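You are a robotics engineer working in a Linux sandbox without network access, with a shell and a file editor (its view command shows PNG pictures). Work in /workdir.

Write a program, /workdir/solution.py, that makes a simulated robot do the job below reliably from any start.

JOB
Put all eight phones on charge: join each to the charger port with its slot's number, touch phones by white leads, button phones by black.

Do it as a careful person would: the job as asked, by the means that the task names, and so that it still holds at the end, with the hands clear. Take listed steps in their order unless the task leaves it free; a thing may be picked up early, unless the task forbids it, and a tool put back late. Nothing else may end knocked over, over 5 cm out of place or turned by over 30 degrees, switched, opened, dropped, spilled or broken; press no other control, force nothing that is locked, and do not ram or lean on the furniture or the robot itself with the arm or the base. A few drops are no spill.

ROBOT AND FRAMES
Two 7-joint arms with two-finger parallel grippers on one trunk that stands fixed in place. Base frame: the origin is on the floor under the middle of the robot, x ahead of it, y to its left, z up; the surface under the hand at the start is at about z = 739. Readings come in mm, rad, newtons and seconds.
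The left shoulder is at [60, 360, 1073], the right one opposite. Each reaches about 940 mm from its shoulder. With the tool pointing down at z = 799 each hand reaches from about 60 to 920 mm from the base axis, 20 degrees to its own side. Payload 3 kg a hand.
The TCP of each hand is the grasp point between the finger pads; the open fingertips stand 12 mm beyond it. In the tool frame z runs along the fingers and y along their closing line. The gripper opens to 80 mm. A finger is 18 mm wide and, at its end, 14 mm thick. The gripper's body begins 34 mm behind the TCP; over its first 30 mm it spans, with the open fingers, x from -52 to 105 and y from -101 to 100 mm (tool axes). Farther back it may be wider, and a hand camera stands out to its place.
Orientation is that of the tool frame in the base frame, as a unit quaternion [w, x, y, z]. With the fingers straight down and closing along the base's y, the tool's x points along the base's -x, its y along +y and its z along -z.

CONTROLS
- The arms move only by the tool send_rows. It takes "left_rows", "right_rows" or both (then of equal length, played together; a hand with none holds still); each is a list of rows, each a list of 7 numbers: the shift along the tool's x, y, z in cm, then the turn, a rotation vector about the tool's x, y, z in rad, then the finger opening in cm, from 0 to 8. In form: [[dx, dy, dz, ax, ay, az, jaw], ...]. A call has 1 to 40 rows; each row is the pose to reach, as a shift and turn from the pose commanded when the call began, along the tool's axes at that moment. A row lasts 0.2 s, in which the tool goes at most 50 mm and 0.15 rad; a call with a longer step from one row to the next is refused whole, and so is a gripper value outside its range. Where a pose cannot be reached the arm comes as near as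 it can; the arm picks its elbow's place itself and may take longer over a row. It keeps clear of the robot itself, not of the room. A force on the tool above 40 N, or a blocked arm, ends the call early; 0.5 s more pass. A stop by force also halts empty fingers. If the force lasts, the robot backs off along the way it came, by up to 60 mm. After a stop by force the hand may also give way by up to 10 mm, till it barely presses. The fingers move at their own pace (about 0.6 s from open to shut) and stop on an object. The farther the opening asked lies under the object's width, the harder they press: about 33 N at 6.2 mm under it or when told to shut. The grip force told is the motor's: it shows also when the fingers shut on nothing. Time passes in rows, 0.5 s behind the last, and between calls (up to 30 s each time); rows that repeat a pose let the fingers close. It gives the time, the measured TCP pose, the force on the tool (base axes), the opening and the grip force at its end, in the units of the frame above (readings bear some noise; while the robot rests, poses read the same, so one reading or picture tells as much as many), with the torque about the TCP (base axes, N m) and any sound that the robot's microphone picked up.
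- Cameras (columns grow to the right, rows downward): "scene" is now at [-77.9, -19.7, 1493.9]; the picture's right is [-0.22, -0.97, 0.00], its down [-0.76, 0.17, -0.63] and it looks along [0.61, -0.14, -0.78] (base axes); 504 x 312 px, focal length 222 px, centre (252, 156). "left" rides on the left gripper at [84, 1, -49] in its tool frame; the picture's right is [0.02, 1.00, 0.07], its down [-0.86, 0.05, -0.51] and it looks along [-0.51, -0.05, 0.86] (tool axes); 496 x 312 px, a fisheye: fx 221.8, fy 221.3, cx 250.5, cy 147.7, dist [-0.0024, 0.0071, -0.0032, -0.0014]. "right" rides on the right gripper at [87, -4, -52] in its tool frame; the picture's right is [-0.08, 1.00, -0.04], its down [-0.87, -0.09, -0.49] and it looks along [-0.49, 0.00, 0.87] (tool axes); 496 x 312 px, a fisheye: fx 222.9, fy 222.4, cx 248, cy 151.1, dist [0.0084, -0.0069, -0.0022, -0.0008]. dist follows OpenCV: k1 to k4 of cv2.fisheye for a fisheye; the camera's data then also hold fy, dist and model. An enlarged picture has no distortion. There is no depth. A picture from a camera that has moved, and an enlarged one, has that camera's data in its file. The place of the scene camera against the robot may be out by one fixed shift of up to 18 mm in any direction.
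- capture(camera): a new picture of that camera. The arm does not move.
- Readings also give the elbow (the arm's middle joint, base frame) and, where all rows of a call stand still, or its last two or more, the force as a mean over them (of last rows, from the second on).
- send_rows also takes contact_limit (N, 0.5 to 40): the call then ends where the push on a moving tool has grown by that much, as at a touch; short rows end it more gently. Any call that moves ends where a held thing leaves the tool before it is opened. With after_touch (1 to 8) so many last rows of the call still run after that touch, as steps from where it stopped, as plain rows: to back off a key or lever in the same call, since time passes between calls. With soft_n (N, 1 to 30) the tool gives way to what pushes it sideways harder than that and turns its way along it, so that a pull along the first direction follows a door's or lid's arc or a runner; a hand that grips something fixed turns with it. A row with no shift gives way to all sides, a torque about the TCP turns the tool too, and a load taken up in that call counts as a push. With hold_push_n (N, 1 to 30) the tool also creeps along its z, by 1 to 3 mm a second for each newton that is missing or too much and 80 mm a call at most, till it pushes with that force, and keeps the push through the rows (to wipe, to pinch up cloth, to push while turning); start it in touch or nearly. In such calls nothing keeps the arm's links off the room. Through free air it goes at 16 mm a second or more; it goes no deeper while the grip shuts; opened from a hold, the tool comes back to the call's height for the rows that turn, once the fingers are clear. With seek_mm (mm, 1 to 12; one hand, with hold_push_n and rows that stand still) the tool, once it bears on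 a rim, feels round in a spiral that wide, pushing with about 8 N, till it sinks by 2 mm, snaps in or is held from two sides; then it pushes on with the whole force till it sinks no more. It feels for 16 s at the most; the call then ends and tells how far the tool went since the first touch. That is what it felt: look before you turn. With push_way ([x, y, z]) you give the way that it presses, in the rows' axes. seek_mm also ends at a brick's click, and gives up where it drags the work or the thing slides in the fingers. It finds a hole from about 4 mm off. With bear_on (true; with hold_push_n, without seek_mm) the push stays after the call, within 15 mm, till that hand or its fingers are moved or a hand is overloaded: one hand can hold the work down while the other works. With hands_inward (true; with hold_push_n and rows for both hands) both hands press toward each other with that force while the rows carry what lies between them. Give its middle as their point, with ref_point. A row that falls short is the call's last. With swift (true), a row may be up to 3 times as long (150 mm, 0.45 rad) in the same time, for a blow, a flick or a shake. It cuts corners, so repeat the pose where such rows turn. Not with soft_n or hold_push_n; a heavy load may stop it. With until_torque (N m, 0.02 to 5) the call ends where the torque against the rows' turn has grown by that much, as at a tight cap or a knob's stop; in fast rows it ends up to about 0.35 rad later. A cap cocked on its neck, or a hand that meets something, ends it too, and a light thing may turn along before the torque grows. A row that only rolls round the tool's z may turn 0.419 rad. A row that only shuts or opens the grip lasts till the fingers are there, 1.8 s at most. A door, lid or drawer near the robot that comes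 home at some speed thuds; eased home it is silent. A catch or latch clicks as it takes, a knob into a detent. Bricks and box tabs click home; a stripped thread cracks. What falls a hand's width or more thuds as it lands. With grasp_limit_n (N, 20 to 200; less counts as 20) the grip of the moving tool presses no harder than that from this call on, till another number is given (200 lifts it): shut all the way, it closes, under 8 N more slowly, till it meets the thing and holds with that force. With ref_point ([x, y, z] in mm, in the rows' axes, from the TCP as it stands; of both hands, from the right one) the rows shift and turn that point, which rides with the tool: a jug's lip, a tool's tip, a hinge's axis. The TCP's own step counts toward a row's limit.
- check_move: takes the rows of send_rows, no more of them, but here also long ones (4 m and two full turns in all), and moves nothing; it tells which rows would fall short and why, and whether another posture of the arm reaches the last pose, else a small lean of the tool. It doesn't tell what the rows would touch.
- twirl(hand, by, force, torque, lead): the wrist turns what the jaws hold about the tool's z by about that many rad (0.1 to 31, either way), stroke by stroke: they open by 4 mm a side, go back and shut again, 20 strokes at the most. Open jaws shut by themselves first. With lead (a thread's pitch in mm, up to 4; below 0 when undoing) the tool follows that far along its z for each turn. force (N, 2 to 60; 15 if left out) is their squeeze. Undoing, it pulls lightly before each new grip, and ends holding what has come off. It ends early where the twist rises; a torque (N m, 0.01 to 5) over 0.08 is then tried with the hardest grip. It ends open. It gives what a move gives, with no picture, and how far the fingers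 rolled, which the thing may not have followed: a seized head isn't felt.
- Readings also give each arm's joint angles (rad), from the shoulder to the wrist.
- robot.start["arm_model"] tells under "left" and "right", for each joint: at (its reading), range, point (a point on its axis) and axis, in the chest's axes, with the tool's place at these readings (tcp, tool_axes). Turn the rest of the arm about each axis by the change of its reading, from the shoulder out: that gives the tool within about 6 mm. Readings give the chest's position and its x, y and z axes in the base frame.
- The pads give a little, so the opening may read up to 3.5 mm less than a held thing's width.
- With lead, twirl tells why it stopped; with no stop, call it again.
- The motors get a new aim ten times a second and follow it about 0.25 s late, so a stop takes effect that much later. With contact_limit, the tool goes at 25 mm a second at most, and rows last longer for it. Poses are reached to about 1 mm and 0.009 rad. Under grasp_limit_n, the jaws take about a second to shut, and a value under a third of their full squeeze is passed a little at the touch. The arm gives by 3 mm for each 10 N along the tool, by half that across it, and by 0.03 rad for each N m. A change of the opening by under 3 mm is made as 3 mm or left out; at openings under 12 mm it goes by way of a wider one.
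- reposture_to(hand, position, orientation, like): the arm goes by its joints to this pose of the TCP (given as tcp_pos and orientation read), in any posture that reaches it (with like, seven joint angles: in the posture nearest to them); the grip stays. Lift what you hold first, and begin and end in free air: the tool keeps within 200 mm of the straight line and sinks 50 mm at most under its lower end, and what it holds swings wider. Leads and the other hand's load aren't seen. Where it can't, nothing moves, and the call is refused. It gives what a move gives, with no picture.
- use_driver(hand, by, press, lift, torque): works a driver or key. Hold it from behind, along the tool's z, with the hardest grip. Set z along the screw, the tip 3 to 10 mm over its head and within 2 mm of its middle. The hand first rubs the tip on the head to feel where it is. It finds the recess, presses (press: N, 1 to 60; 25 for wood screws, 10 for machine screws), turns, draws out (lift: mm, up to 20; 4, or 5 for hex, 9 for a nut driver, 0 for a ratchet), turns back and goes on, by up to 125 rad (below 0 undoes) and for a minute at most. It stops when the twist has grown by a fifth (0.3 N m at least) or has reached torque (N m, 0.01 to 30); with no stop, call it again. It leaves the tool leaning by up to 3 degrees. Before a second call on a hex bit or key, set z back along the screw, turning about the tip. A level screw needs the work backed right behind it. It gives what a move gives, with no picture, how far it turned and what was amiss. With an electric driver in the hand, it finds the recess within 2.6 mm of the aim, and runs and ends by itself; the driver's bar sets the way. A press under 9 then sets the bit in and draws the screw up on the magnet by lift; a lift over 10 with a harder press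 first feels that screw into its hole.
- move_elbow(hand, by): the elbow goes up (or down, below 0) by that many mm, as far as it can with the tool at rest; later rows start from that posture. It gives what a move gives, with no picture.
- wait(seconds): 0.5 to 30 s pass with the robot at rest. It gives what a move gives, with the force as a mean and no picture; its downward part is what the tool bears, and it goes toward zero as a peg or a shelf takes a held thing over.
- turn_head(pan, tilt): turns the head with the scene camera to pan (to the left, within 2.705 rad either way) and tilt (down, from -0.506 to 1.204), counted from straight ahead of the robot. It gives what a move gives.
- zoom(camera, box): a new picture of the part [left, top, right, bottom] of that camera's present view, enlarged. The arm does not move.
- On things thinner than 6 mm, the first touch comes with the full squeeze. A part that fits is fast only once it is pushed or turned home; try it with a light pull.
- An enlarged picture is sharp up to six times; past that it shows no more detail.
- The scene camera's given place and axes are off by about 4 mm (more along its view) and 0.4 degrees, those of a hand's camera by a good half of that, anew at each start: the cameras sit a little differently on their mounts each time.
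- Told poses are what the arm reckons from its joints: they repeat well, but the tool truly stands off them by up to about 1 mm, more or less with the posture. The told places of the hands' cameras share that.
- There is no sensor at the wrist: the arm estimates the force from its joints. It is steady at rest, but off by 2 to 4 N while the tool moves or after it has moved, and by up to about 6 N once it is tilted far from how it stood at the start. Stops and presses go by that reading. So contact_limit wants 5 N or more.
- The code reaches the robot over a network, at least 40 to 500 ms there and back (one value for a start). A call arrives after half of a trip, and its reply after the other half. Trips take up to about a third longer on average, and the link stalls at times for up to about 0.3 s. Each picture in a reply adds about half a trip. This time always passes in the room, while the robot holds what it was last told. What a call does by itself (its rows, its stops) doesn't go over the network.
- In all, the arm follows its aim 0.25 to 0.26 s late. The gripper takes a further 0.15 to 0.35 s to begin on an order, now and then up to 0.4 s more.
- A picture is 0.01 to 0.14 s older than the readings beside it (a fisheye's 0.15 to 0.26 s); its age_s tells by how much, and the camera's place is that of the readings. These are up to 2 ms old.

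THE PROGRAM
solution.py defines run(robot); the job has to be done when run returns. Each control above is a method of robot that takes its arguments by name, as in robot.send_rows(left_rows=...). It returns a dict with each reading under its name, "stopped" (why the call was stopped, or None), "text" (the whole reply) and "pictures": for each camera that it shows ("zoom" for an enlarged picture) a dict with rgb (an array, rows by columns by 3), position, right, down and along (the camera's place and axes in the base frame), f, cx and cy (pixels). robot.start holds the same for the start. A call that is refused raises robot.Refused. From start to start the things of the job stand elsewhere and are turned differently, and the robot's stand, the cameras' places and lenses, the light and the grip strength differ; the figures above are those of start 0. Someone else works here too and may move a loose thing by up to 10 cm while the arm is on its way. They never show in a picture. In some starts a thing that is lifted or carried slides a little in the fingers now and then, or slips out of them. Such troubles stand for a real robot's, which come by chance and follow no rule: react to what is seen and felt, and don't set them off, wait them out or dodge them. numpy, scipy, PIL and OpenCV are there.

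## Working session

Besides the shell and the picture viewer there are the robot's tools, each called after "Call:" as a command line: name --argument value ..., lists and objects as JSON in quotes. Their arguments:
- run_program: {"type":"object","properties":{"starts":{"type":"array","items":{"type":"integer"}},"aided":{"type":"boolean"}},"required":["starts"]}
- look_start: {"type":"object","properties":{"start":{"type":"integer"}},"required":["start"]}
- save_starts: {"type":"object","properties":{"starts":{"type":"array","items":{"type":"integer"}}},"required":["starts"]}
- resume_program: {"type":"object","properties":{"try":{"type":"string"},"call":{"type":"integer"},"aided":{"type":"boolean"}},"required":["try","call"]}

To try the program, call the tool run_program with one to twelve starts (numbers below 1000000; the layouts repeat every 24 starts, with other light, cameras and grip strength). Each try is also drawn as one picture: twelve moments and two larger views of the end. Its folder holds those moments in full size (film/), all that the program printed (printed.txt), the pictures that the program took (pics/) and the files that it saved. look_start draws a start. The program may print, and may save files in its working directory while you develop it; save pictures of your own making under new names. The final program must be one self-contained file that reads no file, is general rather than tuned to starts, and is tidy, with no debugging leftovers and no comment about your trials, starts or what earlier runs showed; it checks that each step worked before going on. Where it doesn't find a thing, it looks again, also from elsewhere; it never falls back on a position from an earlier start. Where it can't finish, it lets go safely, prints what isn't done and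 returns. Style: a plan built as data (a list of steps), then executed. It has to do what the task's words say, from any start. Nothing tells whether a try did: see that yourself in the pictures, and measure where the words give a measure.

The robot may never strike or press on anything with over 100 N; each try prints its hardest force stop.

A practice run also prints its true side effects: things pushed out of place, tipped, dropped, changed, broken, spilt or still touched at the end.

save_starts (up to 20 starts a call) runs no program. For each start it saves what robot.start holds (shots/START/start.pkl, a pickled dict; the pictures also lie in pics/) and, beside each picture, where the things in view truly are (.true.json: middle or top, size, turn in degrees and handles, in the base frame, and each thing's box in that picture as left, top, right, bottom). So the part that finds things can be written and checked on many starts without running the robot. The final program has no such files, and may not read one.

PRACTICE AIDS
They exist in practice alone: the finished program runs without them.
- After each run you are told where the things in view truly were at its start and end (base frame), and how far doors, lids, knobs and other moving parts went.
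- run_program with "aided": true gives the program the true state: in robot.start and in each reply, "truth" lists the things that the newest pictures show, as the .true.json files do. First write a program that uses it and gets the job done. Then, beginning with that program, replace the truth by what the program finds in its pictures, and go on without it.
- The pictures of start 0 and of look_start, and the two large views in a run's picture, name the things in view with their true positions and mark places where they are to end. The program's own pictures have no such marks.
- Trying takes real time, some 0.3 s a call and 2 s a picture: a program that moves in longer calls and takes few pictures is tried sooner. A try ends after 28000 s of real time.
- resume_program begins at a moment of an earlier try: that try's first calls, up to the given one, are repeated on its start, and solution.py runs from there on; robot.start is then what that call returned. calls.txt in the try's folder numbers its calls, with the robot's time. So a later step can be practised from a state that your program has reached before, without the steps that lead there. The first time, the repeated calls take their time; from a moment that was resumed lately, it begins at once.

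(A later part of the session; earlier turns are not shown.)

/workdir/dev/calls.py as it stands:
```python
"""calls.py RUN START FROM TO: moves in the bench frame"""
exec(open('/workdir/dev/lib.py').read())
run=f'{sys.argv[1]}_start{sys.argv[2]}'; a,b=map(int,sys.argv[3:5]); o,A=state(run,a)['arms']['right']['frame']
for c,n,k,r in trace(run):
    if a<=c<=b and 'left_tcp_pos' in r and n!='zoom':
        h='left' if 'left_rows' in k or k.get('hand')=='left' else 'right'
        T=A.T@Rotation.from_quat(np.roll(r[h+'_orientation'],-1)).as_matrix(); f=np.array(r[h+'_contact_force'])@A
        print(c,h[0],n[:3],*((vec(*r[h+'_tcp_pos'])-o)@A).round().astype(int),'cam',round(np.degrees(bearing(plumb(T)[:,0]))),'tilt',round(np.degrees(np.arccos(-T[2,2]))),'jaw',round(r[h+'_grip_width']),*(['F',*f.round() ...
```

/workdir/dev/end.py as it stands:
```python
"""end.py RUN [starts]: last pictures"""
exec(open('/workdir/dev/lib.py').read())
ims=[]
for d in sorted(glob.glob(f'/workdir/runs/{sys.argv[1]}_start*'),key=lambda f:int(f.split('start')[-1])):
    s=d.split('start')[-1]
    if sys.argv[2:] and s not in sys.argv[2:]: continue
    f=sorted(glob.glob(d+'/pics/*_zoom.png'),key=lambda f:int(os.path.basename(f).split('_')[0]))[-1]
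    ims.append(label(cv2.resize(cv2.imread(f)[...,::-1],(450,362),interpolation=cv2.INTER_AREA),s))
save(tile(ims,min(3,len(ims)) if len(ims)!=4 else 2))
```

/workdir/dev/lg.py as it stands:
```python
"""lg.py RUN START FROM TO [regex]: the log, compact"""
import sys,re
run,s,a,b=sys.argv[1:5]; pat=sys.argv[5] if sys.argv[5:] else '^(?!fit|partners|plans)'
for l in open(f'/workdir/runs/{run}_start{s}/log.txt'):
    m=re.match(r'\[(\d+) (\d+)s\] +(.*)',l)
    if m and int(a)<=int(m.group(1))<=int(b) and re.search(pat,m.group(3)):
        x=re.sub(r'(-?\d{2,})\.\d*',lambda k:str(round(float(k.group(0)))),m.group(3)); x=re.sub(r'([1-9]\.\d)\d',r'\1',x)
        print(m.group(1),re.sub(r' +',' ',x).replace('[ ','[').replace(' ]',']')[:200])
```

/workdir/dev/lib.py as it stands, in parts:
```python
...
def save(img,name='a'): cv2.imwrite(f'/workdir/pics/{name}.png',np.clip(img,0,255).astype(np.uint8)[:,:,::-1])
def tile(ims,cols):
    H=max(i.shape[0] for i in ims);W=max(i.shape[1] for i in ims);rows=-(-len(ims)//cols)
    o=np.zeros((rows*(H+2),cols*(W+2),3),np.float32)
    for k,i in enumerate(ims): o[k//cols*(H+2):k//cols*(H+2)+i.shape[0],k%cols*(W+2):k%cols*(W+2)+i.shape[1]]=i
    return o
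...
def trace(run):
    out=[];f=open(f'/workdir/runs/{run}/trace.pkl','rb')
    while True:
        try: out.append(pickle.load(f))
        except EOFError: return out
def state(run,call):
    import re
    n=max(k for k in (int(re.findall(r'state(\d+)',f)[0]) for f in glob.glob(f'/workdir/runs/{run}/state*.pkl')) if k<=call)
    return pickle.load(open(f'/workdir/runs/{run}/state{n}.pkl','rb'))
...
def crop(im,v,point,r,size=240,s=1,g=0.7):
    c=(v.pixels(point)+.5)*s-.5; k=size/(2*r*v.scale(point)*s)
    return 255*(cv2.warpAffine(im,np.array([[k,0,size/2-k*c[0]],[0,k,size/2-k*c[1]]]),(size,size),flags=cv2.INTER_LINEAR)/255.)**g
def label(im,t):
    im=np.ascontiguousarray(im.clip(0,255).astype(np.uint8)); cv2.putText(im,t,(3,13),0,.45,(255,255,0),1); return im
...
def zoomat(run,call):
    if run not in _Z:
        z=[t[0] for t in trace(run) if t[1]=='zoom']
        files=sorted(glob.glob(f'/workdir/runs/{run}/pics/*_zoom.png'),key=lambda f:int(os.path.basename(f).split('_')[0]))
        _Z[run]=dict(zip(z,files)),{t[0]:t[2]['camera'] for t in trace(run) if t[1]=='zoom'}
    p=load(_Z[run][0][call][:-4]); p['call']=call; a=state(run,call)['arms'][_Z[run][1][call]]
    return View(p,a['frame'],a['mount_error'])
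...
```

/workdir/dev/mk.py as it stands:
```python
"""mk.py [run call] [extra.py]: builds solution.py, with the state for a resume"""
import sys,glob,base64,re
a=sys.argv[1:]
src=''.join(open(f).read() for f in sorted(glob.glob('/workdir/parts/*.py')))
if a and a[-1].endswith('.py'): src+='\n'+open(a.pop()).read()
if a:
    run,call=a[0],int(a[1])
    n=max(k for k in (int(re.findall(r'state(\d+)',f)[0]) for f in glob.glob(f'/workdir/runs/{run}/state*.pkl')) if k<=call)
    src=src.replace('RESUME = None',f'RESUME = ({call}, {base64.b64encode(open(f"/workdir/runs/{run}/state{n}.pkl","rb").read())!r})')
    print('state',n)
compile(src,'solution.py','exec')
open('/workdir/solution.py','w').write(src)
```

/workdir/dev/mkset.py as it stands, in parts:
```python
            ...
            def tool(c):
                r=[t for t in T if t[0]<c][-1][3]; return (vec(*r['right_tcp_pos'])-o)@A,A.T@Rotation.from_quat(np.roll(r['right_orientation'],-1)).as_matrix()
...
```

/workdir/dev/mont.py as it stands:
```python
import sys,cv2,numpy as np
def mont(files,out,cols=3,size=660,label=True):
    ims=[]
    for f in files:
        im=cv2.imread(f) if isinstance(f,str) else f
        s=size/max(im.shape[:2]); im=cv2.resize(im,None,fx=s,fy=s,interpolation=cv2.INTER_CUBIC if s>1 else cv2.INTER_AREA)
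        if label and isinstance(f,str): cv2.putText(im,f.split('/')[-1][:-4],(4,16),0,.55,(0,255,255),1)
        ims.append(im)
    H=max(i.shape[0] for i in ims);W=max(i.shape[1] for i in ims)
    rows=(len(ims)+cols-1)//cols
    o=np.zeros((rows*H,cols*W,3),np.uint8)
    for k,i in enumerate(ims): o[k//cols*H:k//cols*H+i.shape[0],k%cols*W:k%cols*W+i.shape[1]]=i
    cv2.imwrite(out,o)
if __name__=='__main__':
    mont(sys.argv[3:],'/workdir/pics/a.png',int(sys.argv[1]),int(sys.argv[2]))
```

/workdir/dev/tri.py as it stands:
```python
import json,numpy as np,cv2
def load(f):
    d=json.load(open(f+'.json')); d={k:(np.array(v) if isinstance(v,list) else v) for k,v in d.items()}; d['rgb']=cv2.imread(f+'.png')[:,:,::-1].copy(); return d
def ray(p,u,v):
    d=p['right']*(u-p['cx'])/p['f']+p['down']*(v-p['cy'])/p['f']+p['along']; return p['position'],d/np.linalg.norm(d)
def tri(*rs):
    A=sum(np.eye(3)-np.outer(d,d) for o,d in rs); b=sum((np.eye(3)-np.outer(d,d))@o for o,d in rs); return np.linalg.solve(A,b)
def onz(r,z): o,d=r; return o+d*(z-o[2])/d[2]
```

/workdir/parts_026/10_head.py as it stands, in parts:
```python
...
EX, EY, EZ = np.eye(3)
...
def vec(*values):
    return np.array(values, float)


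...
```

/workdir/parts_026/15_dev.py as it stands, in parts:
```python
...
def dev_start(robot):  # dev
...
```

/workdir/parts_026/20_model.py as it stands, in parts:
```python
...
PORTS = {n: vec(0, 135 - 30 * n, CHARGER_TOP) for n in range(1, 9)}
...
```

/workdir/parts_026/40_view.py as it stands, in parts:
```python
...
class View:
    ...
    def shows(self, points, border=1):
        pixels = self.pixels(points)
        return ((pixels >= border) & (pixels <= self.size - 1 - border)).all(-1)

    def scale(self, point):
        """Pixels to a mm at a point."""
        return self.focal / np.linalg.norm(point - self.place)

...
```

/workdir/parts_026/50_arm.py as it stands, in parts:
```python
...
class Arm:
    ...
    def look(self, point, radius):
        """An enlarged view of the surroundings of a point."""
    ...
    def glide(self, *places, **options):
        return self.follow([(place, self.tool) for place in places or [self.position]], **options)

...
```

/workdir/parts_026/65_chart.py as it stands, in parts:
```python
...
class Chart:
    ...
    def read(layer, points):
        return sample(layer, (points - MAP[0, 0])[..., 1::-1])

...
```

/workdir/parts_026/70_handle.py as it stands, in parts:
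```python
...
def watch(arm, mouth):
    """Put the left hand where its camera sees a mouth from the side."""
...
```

View /workdir/pics/a.png

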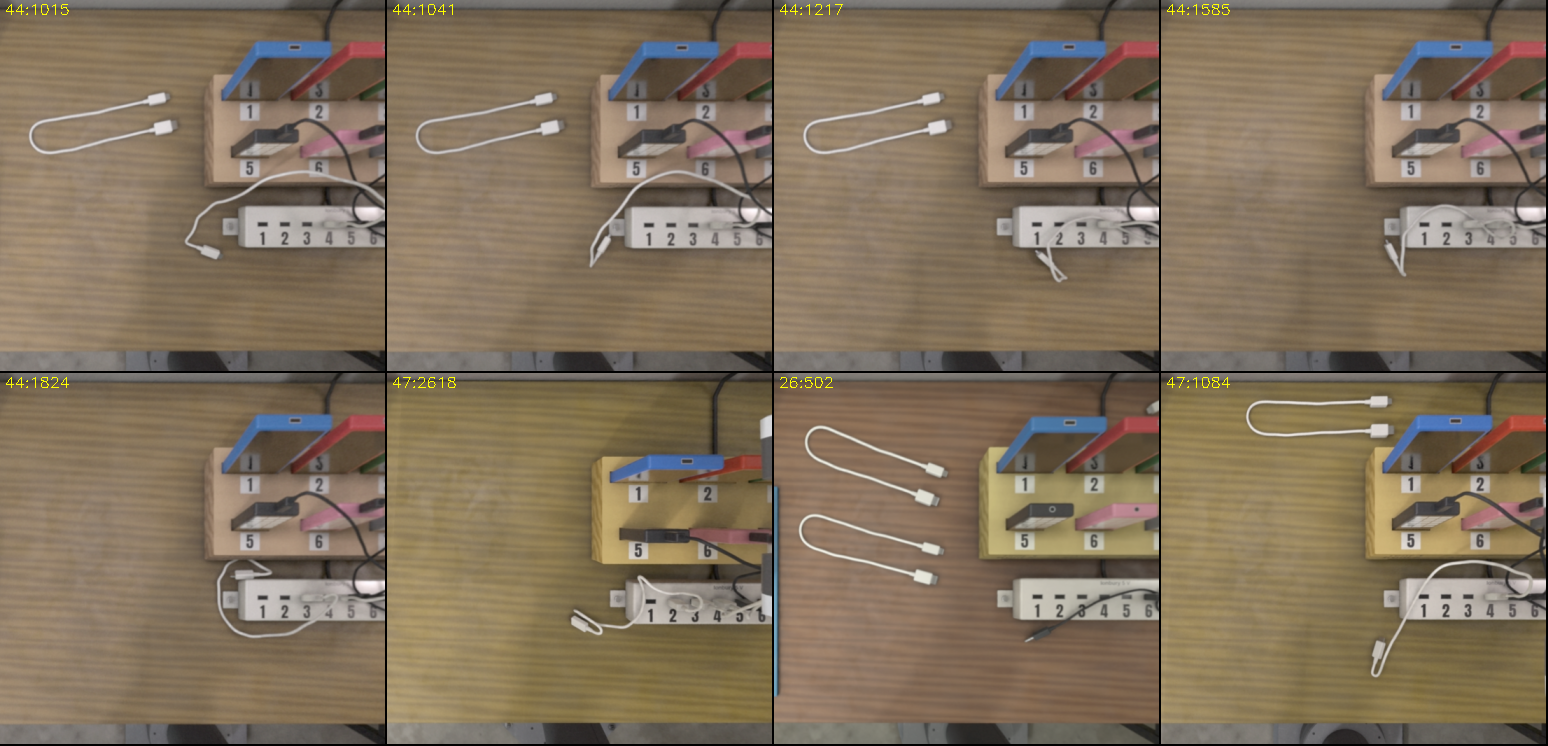

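```bash
cd /workdir && python dev/calls.py 026 44 975 1066 | cut -c1-100; python - <<'E'
exec(open('/workdir/dev/lib.py').read())
for t in trace('026_start44'):
    if t[0] in (1030,1031,1063,1064): print(t[0],t[3]['left_contact_force'],t[3]['left_ft_torque'],t[3]['text'][:330] if t[0] in(1031,) else '')
E
```

```text
975 r sen 154 -132 191 cam 180 tilt 53 jaw 12  
976 r sen 154 -132 191 cam 180 tilt 53 jaw 12  
977 r sen 153 -132 187 cam 180 tilt 53 jaw 12 F -3 3 6  
978 r sen 153 -132 186 cam 180 tilt 54 jaw 12 F -1 2 13  
979 r sen 153 -132 186 cam 180 tilt 54 jaw 12 F -1 2 19  
980 r sen 154 -132 186 cam 180 tilt 51 jaw 12 F -3 3 18  
981 r sen 151 -132 185 cam 180 tilt 56 jaw 12 F -2 4 18  
982 r sen 153 -134 186 cam 179 tilt 54 jaw 12 F -2 4 20  
983 r sen 153 -131 186 cam -179 tilt 54 jaw 12 F -2 0 16  
984 r sen 153 -132 185 cam 180 tilt 54 jaw 12 F -2 3 16  
985 r sen 153 -132 185 cam 180 tilt 54 jaw 12 F -3 5 24  
986 r sen 151 -133 184 cam 180 tilt 54 jaw 12 F -7 4 27  
987 r sen 152 -133 184 cam 180 tilt 53 jaw 12 F -7 2 2  
990 r sen 154 -132 196 cam 180 tilt 53 jaw 12  
993 r sen 137 -133 252 cam 180 tilt 35 jaw 12  
994 l rep 93 261 347 cam 83 tilt 50 jaw 22  
995 l rep -88 703 429 cam -138 tilt 1 jaw 22  
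996 r rep 33 -133 252 cam 174 tilt 21 jaw 12  
997 r rep -70 -132 252 cam -179 tilt 2 jaw 12  
998 r rep -73 -45 216 cam 180 tilt 0 jaw 12  
999 r rep -75 42 180 cam 176 tilt 5 jaw 12  
1000 r rep -77 128 144 cam 180 tilt 0 jaw 12  
1001 r rep -80 215 108 cam 180 tilt 0 jaw 12  
1002 r sen -80 215 68 cam 180 tilt 0 jaw 12  
1003 r sen -80 215 38 cam 180 tilt 0 jaw 12  
1004 r sen -80 215 38 cam 180 tilt 0 jaw 22  
1005 r sen -80 215 48 cam 180 tilt 0 jaw 22  
1006 r sen -80 215 48 cam 180 tilt 0 jaw 80  
1007 r sen -80 215 112 cam 180 tilt 0 jaw 80  
1008 r rep -101 -23 219 cam 171 tilt 24 jaw 80  
1009 r rep -110 -585 429 cam 136 tilt 0 jaw 80  
1010 l rep 0 214 390 cam 90 tilt 12 jaw 22  
1019 l rep -63 216 153 cam 137 tilt 23 jaw 22  
1020 l rep -6 193 112 cam 152 tilt 0 jaw 22  
1022 l sen -6 193 112 cam 152 tilt 0 jaw 17  
1023 l sen -6 192 24 cam 152 tilt 0 jaw 17  
1024 l sen -6 193 12 cam 152 tilt 0 jaw 17  ['row 16']
1025 l sen -6 192 12 cam 152 tilt 0 jaw 17  
1026 l sen -6 192 12 cam 152 tilt 0 jaw 2  
1027 l sen -8 192 111 cam 152 tilt 0 jaw 2  
1028 l rep -7 193 112 cam 152 tilt 0 jaw 2  
1029 l rep -34 212 97 cam 129 tilt 0 jaw 2  
1030 l rep -62 231 82 cam 106 tilt 0 jaw 2  
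1031 l sen -62 233 32 cam 106 tilt 0 jaw 2  ['row 3', '42 N']
1032 l sen -62 233 32 cam 106 tilt 0 jaw 19  
1033 l sen -62 233 42 cam 106 tilt 0 jaw 19  
1034 l sen -62 233 42 cam 106 tilt 0 jaw 80  
1035 l sen -63 233 113 cam 106 tilt 0 jaw 80  
1036 l rep 0 215 390 cam 90 tilt 11 jaw 80  
1045 l rep -59 164 155 cam 148 tilt 8 jaw 80  
1046 l rep -28 159 112 cam 149 tilt 0 jaw 80  
1049 l sen 5 109 82 cam 149 tilt 0 jaw 70  
1051 l sen -29 159 82 cam 149 tilt 0 jaw 70  
1053 l sen -29 158 82 cam 149 tilt 0 jaw 21  
1054 l sen -29 158 23 cam 148 tilt 0 jaw 21  
1055 l sen -29 157 12 cam 148 tilt 0 jaw 21  ['row 15']
1056 l sen -29 158 13 cam 148 tilt 0 jaw 21  
1057 l sen -29 158 12 cam 148 tilt 0 jaw 14  
1058 l sen -29 158 112 cam 148 tilt 0 jaw 14  
1059 l rep -29 158 112 cam 149 tilt 0 jaw 14  
1060 l rep -38 184 106 cam 176 tilt 0 jaw 14  
1061 l rep -49 208 100 cam -157 tilt 0 jaw 14  
1062 l rep -57 233 94 cam -129 tilt 0 jaw 14  
1063 l rep -67 254 88 cam -102 tilt 0 jaw 14 F 1 -11 0  
1064 l rep -74 259 82 cam -79 tilt 1 jaw 13 F 3 -19 -2  ['42 N']
1065 l rep -74 259 150 cam -79 tilt 0 jaw 14 pop 
1066 l sen -74 259 150 cam -79 tilt 0 jaw 24 thud 
1030 [0.4, -2.0, -0.1] [0.22, -0.1, 0.03] 
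1031 [-2.3, -0.2, -0.3] [-0.13, -0.24, 0.08] clock: 1364.0
left_tcp_pos: [398.2, 174.9, 781.3]
left_orientation: [0.0, 0.596, 0.803, 0.003]
left_contact_force: [-2.3, -0.2, -0.3]
left_ft_torque: [-0.13, -0.24, 0.08]
left_grip_width: 2.4
left_finger_force: 27.4
left_joint angles: [-1.22, -0.806, 1.998, 2.602, 1.419, 0.719, -1.716]
left_elbow: [44.0, 98.0, 1267.0]
right_tcp_
1063 [1.1, -11.4, -0.1] [0.05, -0.21, -0.14] 
1064 [3.6, -19.1, -2.5] [-0.01, -0.1, -0.37] 
```

```bash
cd /workdir && python dev/lg.py 026 47 1035 1490 'reach|HEARD|SETBACK|NOROOM|STOP|FORCE|PUT|UNPLUG|SEATED|free end|ASKEW|PRESS' | cut -c1-130 | head -60; python dev/calls.py 026 47 1044 1050 | cut -c1-100;  python dev/calls.py 026 47 1224 1230 | cut -c1-100
```

```text
1049 STOPPED send_rows stopped in row 2 (right hand): the force on the tool passed its limit at 59 N (the readings are from after 
1062 ASKEW [148 -131 170] [0.03 -0.05 -0.03]
1063 SETBACK the plug does not go in
1063 PUT DOWN right 12 [-95 163 0.]
1088 free end [-64 156 7.2] -15 off [31 -7.0 7.2]
1090 reach left white 12 [-75 159 7.2] -15 hold 11 3.1 0 to [-77 282 12]
1130 free end [5.0 281 5.8] 3.4 off [85 -12 5.8]
1133 reach left white 12 [-5.9 280 5.8] 3.4 hold 11 3.1 0 to [-91 231 12]
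1165 free end [-52 274 3.8] 51 off [43 33 3.8]
1168 reach left white 12 [-59 265 3.8] 51 hold 11 3.1 0 to [-106 283 12]
1183 FORCE [5.1 -9.9 1.6]
1197 free end [-79 268 5.1] 43 off [31 -25 5.1]
1201 reach right white 12 [-87 260 5.1] 43 hold 11 3.1 0 to [-102 104 12]
1223 UNPLUG
1230 SETBACK the fingers met something on their way to the plug
1241 free end [-111 106 4.9] 148 off [-0.94 -5.0 4.9]
1244 reach left white 12 [-102 100 4.9] 148 hold 11 3.1 0 to [-105 205 12]
1273 free end [-118 216 4.6] 118 off [-8.2 0.59 4.6]
1276 reach left white 12 [-113 206 4.6] 118 hold 11 0 0 to [-53 282 12]
1304 free end [-21 271 5.2] 57 off [34 -22 5.2]
1307 reach left white 12 [-27 262 5.2] 57 hold 11 0 0 to [-106 283 12]
1321 FORCE [8. -14 -0.7]
1322 FORCE [6.5 -18 2.6]
1323 HEARD send_rows pop
1346 free end [-107 299 5.5] 99 off [2.5 6.1 5.5]
1349 reach left white 12 [-64 229 5.5] 125 hold 88 3.1 0 to [-58 92 12]
1364 UNPLUG
1374 SETBACK the fingers met something on their way to the plug
1390 reach left white 16 [253 346 7.0] -168 hold 208 0.00 -0.25 to [3.1 370 15]
1413 reach left white 16 [90 268 5.6] -22 hold 48 2.8 0 to [-85 78 12]
1451 reach left white 16 [-101 30 5.9] -108 hold -0.25 0 0.45 to [-71 90 474]
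1480 SETBACK the fingers met something on their way to the plug
1480 PUT DOWN left 17 [-85 120 0.]
1044 r sen 147 -133 179 cam 175 tilt 45 jaw 12 F -6 3 18  
1045 r sen 146 -132 178 cam 175 tilt 45 jaw 12 F -11 4 21  
1046 r sen 145 -132 176 cam 175 tilt 46 jaw 12 F -13 4 25  
1047 r sen 145 -132 175 cam 175 tilt 46 jaw 12 F -15 4 28  
1048 r sen 143 -132 174 cam 175 tilt 46 jaw 12 F -21 5 31  
1049 r sen 142 -131 172 cam 175 tilt 46 jaw 12 F -7 1 4  ['row 2', '59 N']
1050 r sen 142 -131 173 cam 175 tilt 43 jaw 12 F -10 1 4  
1224 r rep -94 59 248 cam -104 tilt 13 jaw 80  
1225 r rep -53 15 188 cam -180 tilt 0 jaw 80  
1226 r sen -53 15 188 cam -180 tilt 0 jaw 15  
1227 r sen -29 15 73 cam -180 tilt 0 jaw 15  
1228 r sen -11 16 67 cam -180 tilt 1 jaw 15  ['row 7']
1229 r sen -11 16 67 cam -180 tilt 0 jaw 15  
1230 r sen -54 14 188 cam 180 tilt 0 jaw 15  
```

```bash
cd /workdir && python dev/lg.py 026 43 990 1075 'reach|HEARD|SETBACK|NOROOM|STOP|FORCE|PUT|UNPLUG|SEATED|free end|ASKEW|PRESS|touch|lies' | cut -c1-130 | head; python dev/lg.py 026 32 1560 1580 'reach|SHORT|SETBACK' | cut -c1-200;  python dev/lg.py 026 26 0 9999 'SEATED' | cut -c1-130; python dev/end.py 026 26 | cut -c1-400;  python dev/lg.py 026 47 2600 3480 'HEARD|SETBACK|STOP|FORCE|PUT|UNPLUG|plugs.*, [3-5][0-9][0-9],' | cut -c1-130 | head -40
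```

```text
1015 free end [-52 159 6.7] -9.6 off [28 -56 6.7]
1018 reach left white 12 [-63 161 6.7] -9.6 hold 11 3.1 0 to [-77 282 12]
1023 lies white 12 0.82 is 12 0.36 0.51 [-53 159 5.4] [-9.8 -3.1 -81]
1026 touch 8.4 [-2.2 2.9 -0.4]
1026 SETBACK the fingers met something above the bench
1040 free end [-55 127 5.8] -3.2 off [25 -88 5.8]
1043 reach left white 12 [-65 128 5.8] -3.2 hold 11 3.1 0 to [-77 282 12]
1048 lies white 12 0.79 is 12 0.49 0.59 [-57 128 8.9] [-2.6 4.7 60]
1051 touch 8.6 [-1.4 0.64 0.7]
1051 SETBACK the fingers met something above the bench
1566 reach right white 16 [273 -257 6.3] 180 hold 214 0 -0.45 to [-2.3 -400 15]
1572 SHORT clock: 2269
115 SEATED 16 (0, 0) 8.0 14 [0.05 0.12 -8.0]
193 SEATED 9.5 (0, 0) 13 14 [0.86 -0.08 -13]
277 SEATED 16 (0, 0) 8.9 17 [-0.38 0.1 -8.9]
353 SEATED 9.5 (0, 0) 13 8.8 [-0.37 -0.02 -13]
484 SEATED 16 (0, 0) 9.0 15 [-0.29 -0.32 -9.0]
605 SEATED 16 (0, 0) 8.4 12 [-0.47 0.11 -8.4]
682 SEATED 9.5 (0, 0) 14 14 [0.39 0.36 -14]
819 SEATED 16 (0, 0) 9.2 15 [0.13 -0.17 -9.2]
898 SEATED 9.5 (0, 0) 13 12 [0.41 0.04 -13]
982 SEATED 16 (0, 0) 8.4 16 [0.37 0.06 -8.4]
1070 SEATED 12 (0, 0) 4.1 11 [0.07 0.14 -4.1]
1152 SEATED 16 (0, 0) 8.5 10 [-0.56 0. -8.5]
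1229 SEATED 12 (0, 0) 6.4 12 [0.72 0.22 -6.4]
1363 SEATED 16 (0, 0) 7.7 11 [-0.11 -0. -7.7]
1437 SEATED 12 (0, 0) 5.1 10 [0.28 0.18 -5.1]
1599 SEATED 16 (0, 0) 7.6 17 [-0.16 0.36 -7.6]
1671 SEATED 12 (0, 0) 4.3 7.8 [1.1 0.49 -4.3]
2619 UNPLUG
2627 HEARD send_rows pop
2628 SETBACK the lead's free end could not be taken
2628 PUT DOWN right 1.3 [-85 120 0.]
2666 SETBACK the fingers do not hold what they should
2938 SETBACK the plug does not go in
2938 PUT DOWN right 15 [-85 120 0.]
2987 FORCE [1.7 -0.3 10]
3000 plugs [(16, -114, 245, -131, 63, 0.76), (12, -96, 326, 110, -21, 0.87)]
3007 SETBACK the fingers do not hold what they should
3019 plugs [(12, -97, 325, 115, -25, 0.86), (12, -113, 245, -134, 17, 0.73)]
3027 plugs [(16, -114, 248, -138, 61, 0.76), (12, -96, 326, 114, -2, 0.94)]
3149 HEARD reposture_to thud, thud
3329 SETBACK the plug does not go in
3329 PUT DOWN right 12 [-55 275 0.]
3472 SETBACK no white lead could be laid ready
```

```bash
cd /workdir && cat dev/end.py; ls runs/026_start26 | grep -v -E 'pkl|png$'; python dev/lg.py 026 26 1300 1372 'probe|push|rock|SEATED|no snap' | cut -c1-130;  python dev/calls.py 026 26 1358 1372 | cut -c1-100; grep -A12 'SHORT' runs/026_start32/log.txt | tail -3 | cut -c1-200; python dev/calls.py 026 32 1568 1578 | cut -c1-100
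```

```text
"""end.py RUN [starts]: last pictures"""
exec(open('/workdir/dev/lib.py').read())
ims=[]
for d in sorted(glob.glob(f'/workdir/runs/{sys.argv[1]}_start*'),key=lambda f:int(f.split('start')[-1])):
    s=d.split('start')[-1]
    if sys.argv[2:] and s not in sys.argv[2:]: continue
    f=sorted(glob.glob(d+'/pics/*_zoom.png'),key=lambda f:int(os.path.basename(f).split('_')[0]))[-1]
    ims.append(label(cv2.resize(cv2.imread(f)[...,::-1],(450,362),interpolation=cv2.INTER_AREA),s))
save(tile(ims,min(3,len(ims)) if len(ims)!=4 else 2))
calls.txt
film
log.txt
pics
printed.txt
solution.py
1360 probe (0, 0) 2.5 [-0.21 -1.7 5.2] [-0.05 0.38 -2.5]
1361 push 3.9 [-0.94 -3.8 9.] 15
1362 push 4.5 [-0.88 -4.1 12] 15
1363 push 7.7 [-0.29 -3.3 9.9] 15
1363 SEATED 16 (0, 0) 7.7 11 [-0.11 -0. -7.7]
1358 r sen -6 75 67 cam -180 tilt 34 jaw 15  
1359 r sen -6 75 66 cam -180 tilt 34 jaw 15  
1360 r sen -6 75 63 cam -180 tilt 34 jaw 15  
1361 r sen -7 75 61 cam 180 tilt 34 jaw 15 F -1 -4 9  
1362 r sen -6 75 61 cam 180 tilt 35 jaw 15 F -1 -4 12  
1363 r sen -7 75 57 cam 180 tilt 35 jaw 15 F 0 -3 10 snap 
1364 r sen -6 75 56 cam -180 tilt 34 jaw 15  
1365 l rep 43 420 471 cam 150 tilt 4 jaw 25  
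1366 l rep -24 646 445 cam -144 tilt 0 jaw 25  
1367 r sen -6 76 57 cam -180 tilt 34 jaw 18  
1368 r sen -36 76 61 cam -180 tilt 34 jaw 18  
1369 r sen -36 87 62 cam -180 tilt 34 jaw 38  
1370 r sen -36 100 61 cam -180 tilt 34 jaw 59  
1371 r sen -37 112 61 cam -180 tilt 34 jaw 80  
1372 r sen -62 122 189 cam -180 tilt 11 jaw 80  
[1591 2288s] identify white 12.50 0.95 is 12.50 0.64 0.71 [ 164.84 -326.54    5.95] [55.77  2.64 10.4 ]
[1592 2288s] fit 1592 16 0.71 [-0.19  0.8  -0.  ] [28.89 -2.95  1.52]
[1592 2288s] fit 1592 12.50 0.44 [ 0.15 -0.26 -0.  ] [-37.01  -5.78  -1.46]
1568 r sen 271 -259 27 cam -180 tilt 26 jaw 0  
1569 r sen 271 -258 15 cam -180 tilt 26 jaw 0  ['row 15']
1570 r sen 271 -257 15 cam -180 tilt 26 jaw 0  
1571 r sen 115 -399 15 cam 180 tilt 26 jaw 0  
1572 r sen 10 -399 17 cam 180 tilt 26 jaw 0  
1573 r sen 10 -399 17 cam 180 tilt 26 jaw 20  
1574 r sen 10 -399 27 cam 180 tilt 26 jaw 20  
1575 r sen 11 -398 28 cam 180 tilt 26 jaw 80  
1576 r sen 10 -399 112 cam 180 tilt 26 jaw 80  
1577 r rep -104 -602 435 cam 136 tilt 0 jaw 80  
1578 l rep 0 214 390 cam 90 tilt 12 jaw 21  
```

View /workdir/pics/a.png

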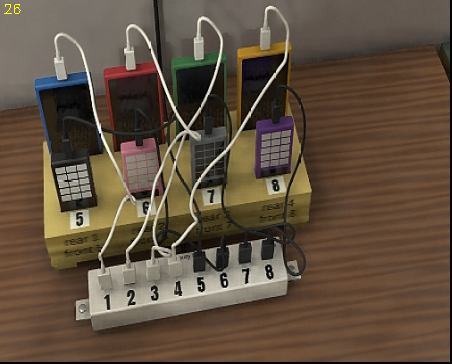

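```bash
cd /workdir && python - <<'E'
exec(open('/workdir/dev/lib.py').read())
run='026_start26'
T=trace(run)
z=[(t[0],t[2]['camera']) for t in T if t[1]=='zoom' and t[0]>1372]
ims=[]
for c,cam in z:
    if cam=='scene': continue
    v=zoomat(run,c); p=PORTS[2]+vec(0,-8,10)
    if v.shows(p,20) and v.scale(p)>1.4: ims.append(label(crop(v.picture['rgb'],v,p,32,200),f'{c}{cam[0]}'))
files=sorted(glob.glob(f'/workdir/runs/{run}/pics/*_zoom.png'),key=lambda f:int(os.path.basename(f).split('_')[0]))
im=cv2.imread(files[-1])[...,::-1]; print(im.shape,len(ims))
ims.append(cv2.resize(im[270:350,95:215],(300,200),interpolation=cv2.INTER_CUBIC))
save(tile(ims,6))
print([(t[0],t[3]['heard']) for t in T if t[3].get('heard') and t[0]>1300])
print([(t[0],t[3]['left_contact_force'],t[3]['right_contact_force']) for t in T if 1364<t[0]<1430 and 'left_contact_force' in t[3] and max(np.linalg.norm(t[3]['left_contact_force']),np.linalg.norm(t[3]['right_contact_force']))>6])
E
```

```text
(312, 504, 3) 8
[(1363, 'snap'), (1437, 'snap'), (1599, 'snap'), (1671, 'snap')]
[(1366, [-0.6, -0.7, 1.1], [6.8, 4.0, -4.2])]
```

View /workdir/pics/a.png

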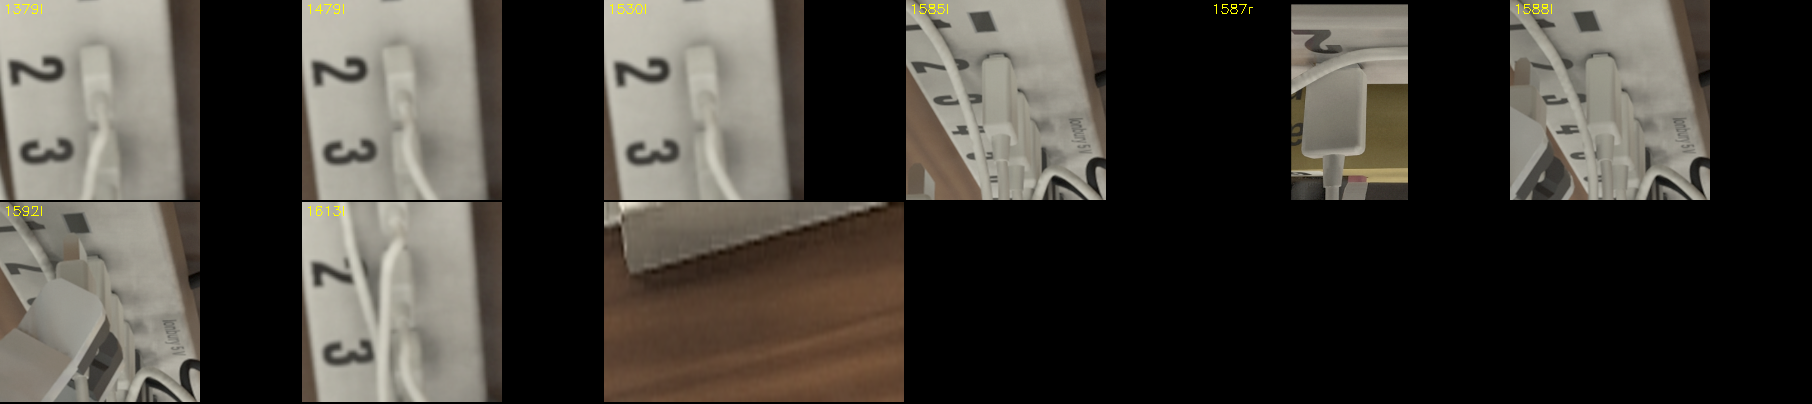

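```bash
cd /workdir && python - <<'E'
exec(open('/workdir/dev/lib.py').read())
run='026_start26'
T=trace(run)
for t in T:
    if (1359<=t[0]<=1369 or 1595<=t[0]<=1604) and 'right_tcp_pos' in t[3]: print(t[0],t[1][:4],t[3]['right_tcp_pos'],t[3]['right_contact_force'],t[3]['right_ft_torque'],t[3]['right_grip_width'],t[3].get('heard',''), np.round(t[2]['right_rows'][-1],2) if 'right_rows' in t[2] else '')
# all snaps: z before, at, after
for s in (26,32,39,40,41,42,43,45):
    run=f'026_start{s}';T=[t for t in trace(run) if 'right_tcp_pos' in t[3]]; z0=state(run,100)['arms']['right']['frame'][0][2]
    out=[]
    for i,t in enumerate(T):
        if 'snap' in t[3].get('heard','') and t[3]['right_tcp_pos'][2]-z0<80:
            out.append(f"{T[i-1][3]['right_tcp_pos'][2]-z0:.1f}/{T[i-1][3]['right_contact_force'][2]:.0f}>{t[3]['right_tcp_pos'][2]-z0:.1f}/{t[3]['right_contact_force'][2]:.0f}>{T[i+1][3]['right_tcp_pos'][2]-z0:.1f}/{T[i+1][3]['right_contact_force'][2]:.0f}")
    print(s,'  '.join(out))
E
```

```text
1359 send [447.0, 78.3, 799.2] [0.2, -0.3, -0.7] [0.16, -0.02, 0.09] 14.8  [ 0.02  0.    0.06  0.   -0.    0.    0.  ]
1360 send [447.0, 78.8, 796.0] [0.0, -1.8, 4.5] [0.22, 0.0, 0.12] 14.8  [ 0.36 -0.    0.52  0.    0.   -0.    0.  ]
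1361 send [446.9, 78.4, 794.6] [-0.5, -3.9, 9.0] [0.15, -0.07, 0.11] 14.8  [ 0.14 -0.    0.21  0.   -0.   -0.    0.  ]
1362 send [447.0, 78.4, 794.0] [-0.4, -4.2, 12.5] [0.15, -0.04, 0.06] 14.8  [ 0.14 -0.    0.21  0.   -0.   -0.    0.  ]
1363 send [446.9, 78.4, 790.8] [0.1, -3.4, 9.9] [0.15, -0.02, 0.19] 14.8 snap [ 0.14 -0.    0.21  0.   -0.   -0.    0.  ]
1364 send [447.2, 78.6, 789.7] [-0.7, -0.9, -1.4] [0.21, 0.09, 0.2] 14.8  [-0.27  0.   -0.39  0.    0.    0.    0.  ]
1365 repo [447.1, 78.3, 790.2] [0.1, 1.9, -3.1] [0.19, -0.15, -0.11] 14.8  
1366 repo [447.1, 78.4, 791.3] [6.8, 4.0, -4.2] [0.22, -0.29, -0.07] 14.8  
1367 send [447.5, 79.2, 790.7] [0.1, 0.7, -0.4] [0.04, 0.04, -0.07] 18.1  [ 0.    0.07  0.    0.   -0.   -0.    1.81]
1368 send [417.7, 75.5, 794.3] [0.3, -0.2, 0.0] [0.15, 0.0, -0.1] 17.9  [ 2.25  0.   -2.02  0.   -0.   -0.    1.81]
1369 send [415.9, 87.3, 795.1] [1.0, -0.5, 0.5] [0.07, -0.03, -0.02] 37.9  [ 0.   1.2  0.  -0.  -0.  -0.   3.8]
1595 send [447.7, 108.6, 795.1] [-1.1, -2.5, 7.0] [0.0, 0.01, 0.04] 15.1  [ 0.34 -0.01  0.53  0.    0.   -0.    0.  ]
1596 send [447.7, 108.5, 794.0] [-1.9, -3.5, 10.7] [-0.07, 0.06, 0.03] 15.1  [ 0.13 -0.    0.21  0.    0.    0.    0.  ]
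1597 send [447.8, 108.5, 792.4] [-2.5, -3.9, 13.4] [-0.08, 0.0, 0.07] 15.1  [ 0.13 -0.    0.21 -0.   -0.    0.    0.  ]
1598 send [447.7, 108.5, 792.1] [-3.0, -4.7, 17.3] [-0.08, -0.02, 0.05] 15.1  [ 0.13 -0.    0.21  0.   -0.   -0.    0.  ]
1599 send [447.5, 108.6, 789.7] [-2.6, -3.7, 16.7] [-0.16, 0.02, -0.01] 15.1 snap [ 0.13 -0.    0.21  0.    0.   -0.    0.  ]
1600 send [447.6, 108.5, 788.2] [-1.7, 1.2, -0.5] [-0.04, -0.02, 0.0] 15.1  [-0.39  0.01 -0.62  0.   -0.   -0.    0.  ]
1601 repo [447.6, 108.5, 788.2] [-2.9, 0.6, -1.7] [-0.05, 0.03, 0.0] 15.1  
1602 repo [447.6, 108.5, 788.2] [-0.5, 1.9, -4.0] [0.0, -0.07, -0.01] 15.1  
1603 send [447.8, 109.3, 791.0] [-1.4, 1.0, -0.4] [0.1, -0.27, 0.04] 18.1  [ 0.    0.07  0.   -0.    0.    0.    1.84]
1604 send [418.5, 106.1, 794.1] [1.2, -0.3, -0.1] [0.13, 0.19, -0.09] 18.1  [ 2.32  0.   -1.94  0.   -0.   -0.    1.84]
26 58.9/10>56.3/13>55.3/7  57.3/15>54.9/16>54.9/1  57.2/14>54.9/14>54.9/-1  59.4/13>56.2/11>55.6/0  57.6/16>54.5/16>54.5/1  58.5/18>55.2/17>54.1/-1  59.2/19>56.2/11>56.0/2  60.5/12>57.3/10>56.2/-1  58.6/17>56.2/17>54.7/-0
32 57.0/14>55.6/17>54.9/0  58.1/15>55.2/14>55.2/0  58.0/16>54.7/14>54.7/3  54.0/10>52.1/9>52.1/1  58.5/11>54.5/14>54.5/2  56.8/9>54.7/10>54.7/2  56.8/12>55.6/14>55.6/-0  55.5/14>54.5/20>54.2/-4
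39 60.4/14>57.1/15>56.7/7  57.4/11>55.3/12>55.3/2  59.2/11>56.1/10>55.6/-1  57.2/14>55.2/17>55.2/7  59.2/16>57.6/16>57.7/0  60.1/11>57.3/11>57.2/1  56.5/18>55.3/16>55.4/-1  58.5/14>55.3/11>54.7/-0
40 58.1/16>55.3/14>54.7/3  57.7/15>54.7/15>54.0/3  56.9/10>55.2/12>55.2/2  57.0/13>54.6/14>54.0/3  55.0/18>53.2/21>53.2/4  56.5/15>55.6/20>55.6/3  56.3/11>54.0/11>53.9/3  57.0/14>54.2/13>54.2/3
41 60.0/19>58.4/12>58.2/0  58.4/14>55.4/11>54.9/0  57.8/23>55.4/14>54.8/0  56.9/8>55.1/10>55.1/-1  56.1/18>54.8/23>54.8/1  59.8/14>55.9/11>55.9/8  57.9/11>55.2/12>55.1/1  58.3/22>55.3/22>55.3/1  58.6/14>56.5/12>56.0/2
42 56.2/15>54.5/18>54.5/3  58.9/13>56.1/11>55.7/5  58.7/13>56.7/14>55.6/-1  56.3/17>54.5/20>54.3/-0  56.8/9>54.5/8>54.4/-1  57.2/9>54.5/9>54.5/0  56.5/14>54.1/15>54.1/-0  57.4/12>56.0/15>56.0/1  58.4/12>54.9/10>54.4/0
43 58.8/23>56.4/14>55.3/3  58.5/18>56.6/20>56.5/4  56.8/13>55.1/14>55.1/3  56.5/19>55.2/11>55.2/1  57.5/15>55.6/15>54.3/-2  56.9/12>54.3/11>54.3/3  72.6/21>69.2/19>74.1/0  57.5/12>54.7/10>54.7/1
45 59.8/17>55.9/13>55.9/2  59.2/16>56.8/15>56.7/4  57.8/12>55.6/11>55.3/2  56.8/9>54.7/10>54.7/5  58.7/19>56.0/18>54.9/1  59.4/12>57.1/11>57.1/1  57.6/17>55.7/11>55.7/2  59.8/13>56.2/10>56.2/0
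```

```bash
cd /workdir && grep -c REFUSED runs/026_start38/log.txt; grep REFUSED runs/026_start38/log.txt | cut -c1-40; sed -n 611,614p runs/026_start38/calls.txt; cat > dev/x_rel.py <<'E'
def run(robot):
    robot, job, first = dev_start(robot)
    L, R = job.arms
    R.jaw = 0
    def pics():
        L.look(vec(-85, 162, 50), 90); R.look(R.position + 10 * R.tool[:, 2], 110)
    watch(L, vec(-85, 162, 30))
    pics()
    R.glide(vec(-85, 162, 28)); pics()
    R.glide(vec(-85, 162, 15), pace=3); pics()
    R.glide(jaw=20, rest=2); pics()
    R.glide(R.position + 10 * EZ)
    R.glide(jaw=80, rest=3); pics()
    R.glide(vec(*R.position[:2], 112), pace=30); pics()
E
python dev/mk.py 026_start38 611 dev/x_rel.py
```

```text
1
[1457 2116s] REFUSED reposture_to it fou
611 922.0 s reposture_to
612 923.3 s send_rows
613 925.0 s send_rows
614 926.7 s send_rows
state 571
```

Call:
resume_program --try "026_start38" --call 611

```text
start 38: the program ran to its end; ended at 940 s after 19 calls; force stops 0; side effects: ch lead7 is still touched; picture: runs/027_start38/film.png
truly, at the start (base frame, mm): charging lead middle [538.0, 218.0, 752.0]; charger plug middle [502.0, 114.0, 750.0], turned 174.0 degrees; phone plug middle [544.0, 111.0, 750.0], turned 174.0 degrees; charging lead middle [542.0, 283.0, 748.0]; charger plug middle [557.0, 173.0, 750.0], turned -161.0 degrees; phone plug middle [597.0, 188.0, 750.0], turned -161.0 degrees; charging lead middle [507.0, -450.0, 748.0]; charger plug middle [499.0, -340.0, 750.0], turned -6.0 degrees; phone plug middle [540.0, -345.0, 750.0], turned -6.0 degrees; charging lead middle [659.0, -365.0, 748.0]; phone plug middle [701.0, -264.0, 750.0], turned -11.0 degrees; charging lead middle [310.0, 194.0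, 748.0]; charger plug middle [318.0, 83.0, 750.0], turned -165.0 degrees; phone plug middle [359.0, 91.0, 751.0], turned -165.0 degrees; charging lead middle [446.0, 292.0, 748.0]; charger plug middle [437.0, 182.0, 750.0], turned -174.0 degrees
truly, at the end (base frame, mm): charging lead middle [538.0, 218.0, 752.0]; charger plug middle [502.0, 114.0, 750.0], turned 174.0 degrees; phone plug middle [544.0, 111.0, 750.0], turned 174.0 degrees; charging lead middle [542.0, 283.0, 748.0]; charger plug middle [557.0, 173.0, 750.0], turned -161.0 degrees; phone plug middle [597.0, 188.0, 750.0], turned -161.0 degrees; charging lead middle [507.0, -450.0, 748.0]; charger plug middle [499.0, -340.0, 750.0], turned -6.0 degrees; phone plug middle [540.0, -345.0, 750.0], turned -6.0 degrees; charging lead middle [659.0, -365.0, 748.0]; charging lead middle [510.0, -210.0, 838.0]; charger plug middle [461.0, -189.0, 788.0], turned -89.0 degrees; phone plug middle [553.0, -215.0, 883.0], turned 90.0 degrees; charging lead middle [509.0, -185.0, 855.0]; charger plug middle [461.0, -159.0, 788.0], turned -89.0 degrees; phone plug middle [552.0, -128.0, 883.0], turned 91.0 degrees
```

```bash
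cd /workdir && cat > dev/pp.py <<'E'
"""pp.py RUNDIR COLS SIZE [from to]: zoom pictures of a try"""
exec(open('/workdir/dev/lib.py').read())
fs=sorted(glob.glob(f'/workdir/runs/{sys.argv[1]}/pics/*_zoom.png'),key=lambda f:int(os.path.basename(f).split('_')[0]))
if sys.argv[4:]: fs=eval(f'fs[{sys.argv[4]}]')
S=int(sys.argv[3]); ims=[cv2.imread(f)[...,::-1] for f in fs]
save(tile([label(255*(cv2.resize(i,None,fx=S/max(i.shape),fy=S/max(i.shape),interpolation=cv2.INTER_AREA)/255.)**.7,os.path.basename(f)[:3]) for i,f in zip(ims,fs)],int(sys.argv[2])))
E
python dev/pp.py 027_start38 6 300
```

```text
(no output)
```

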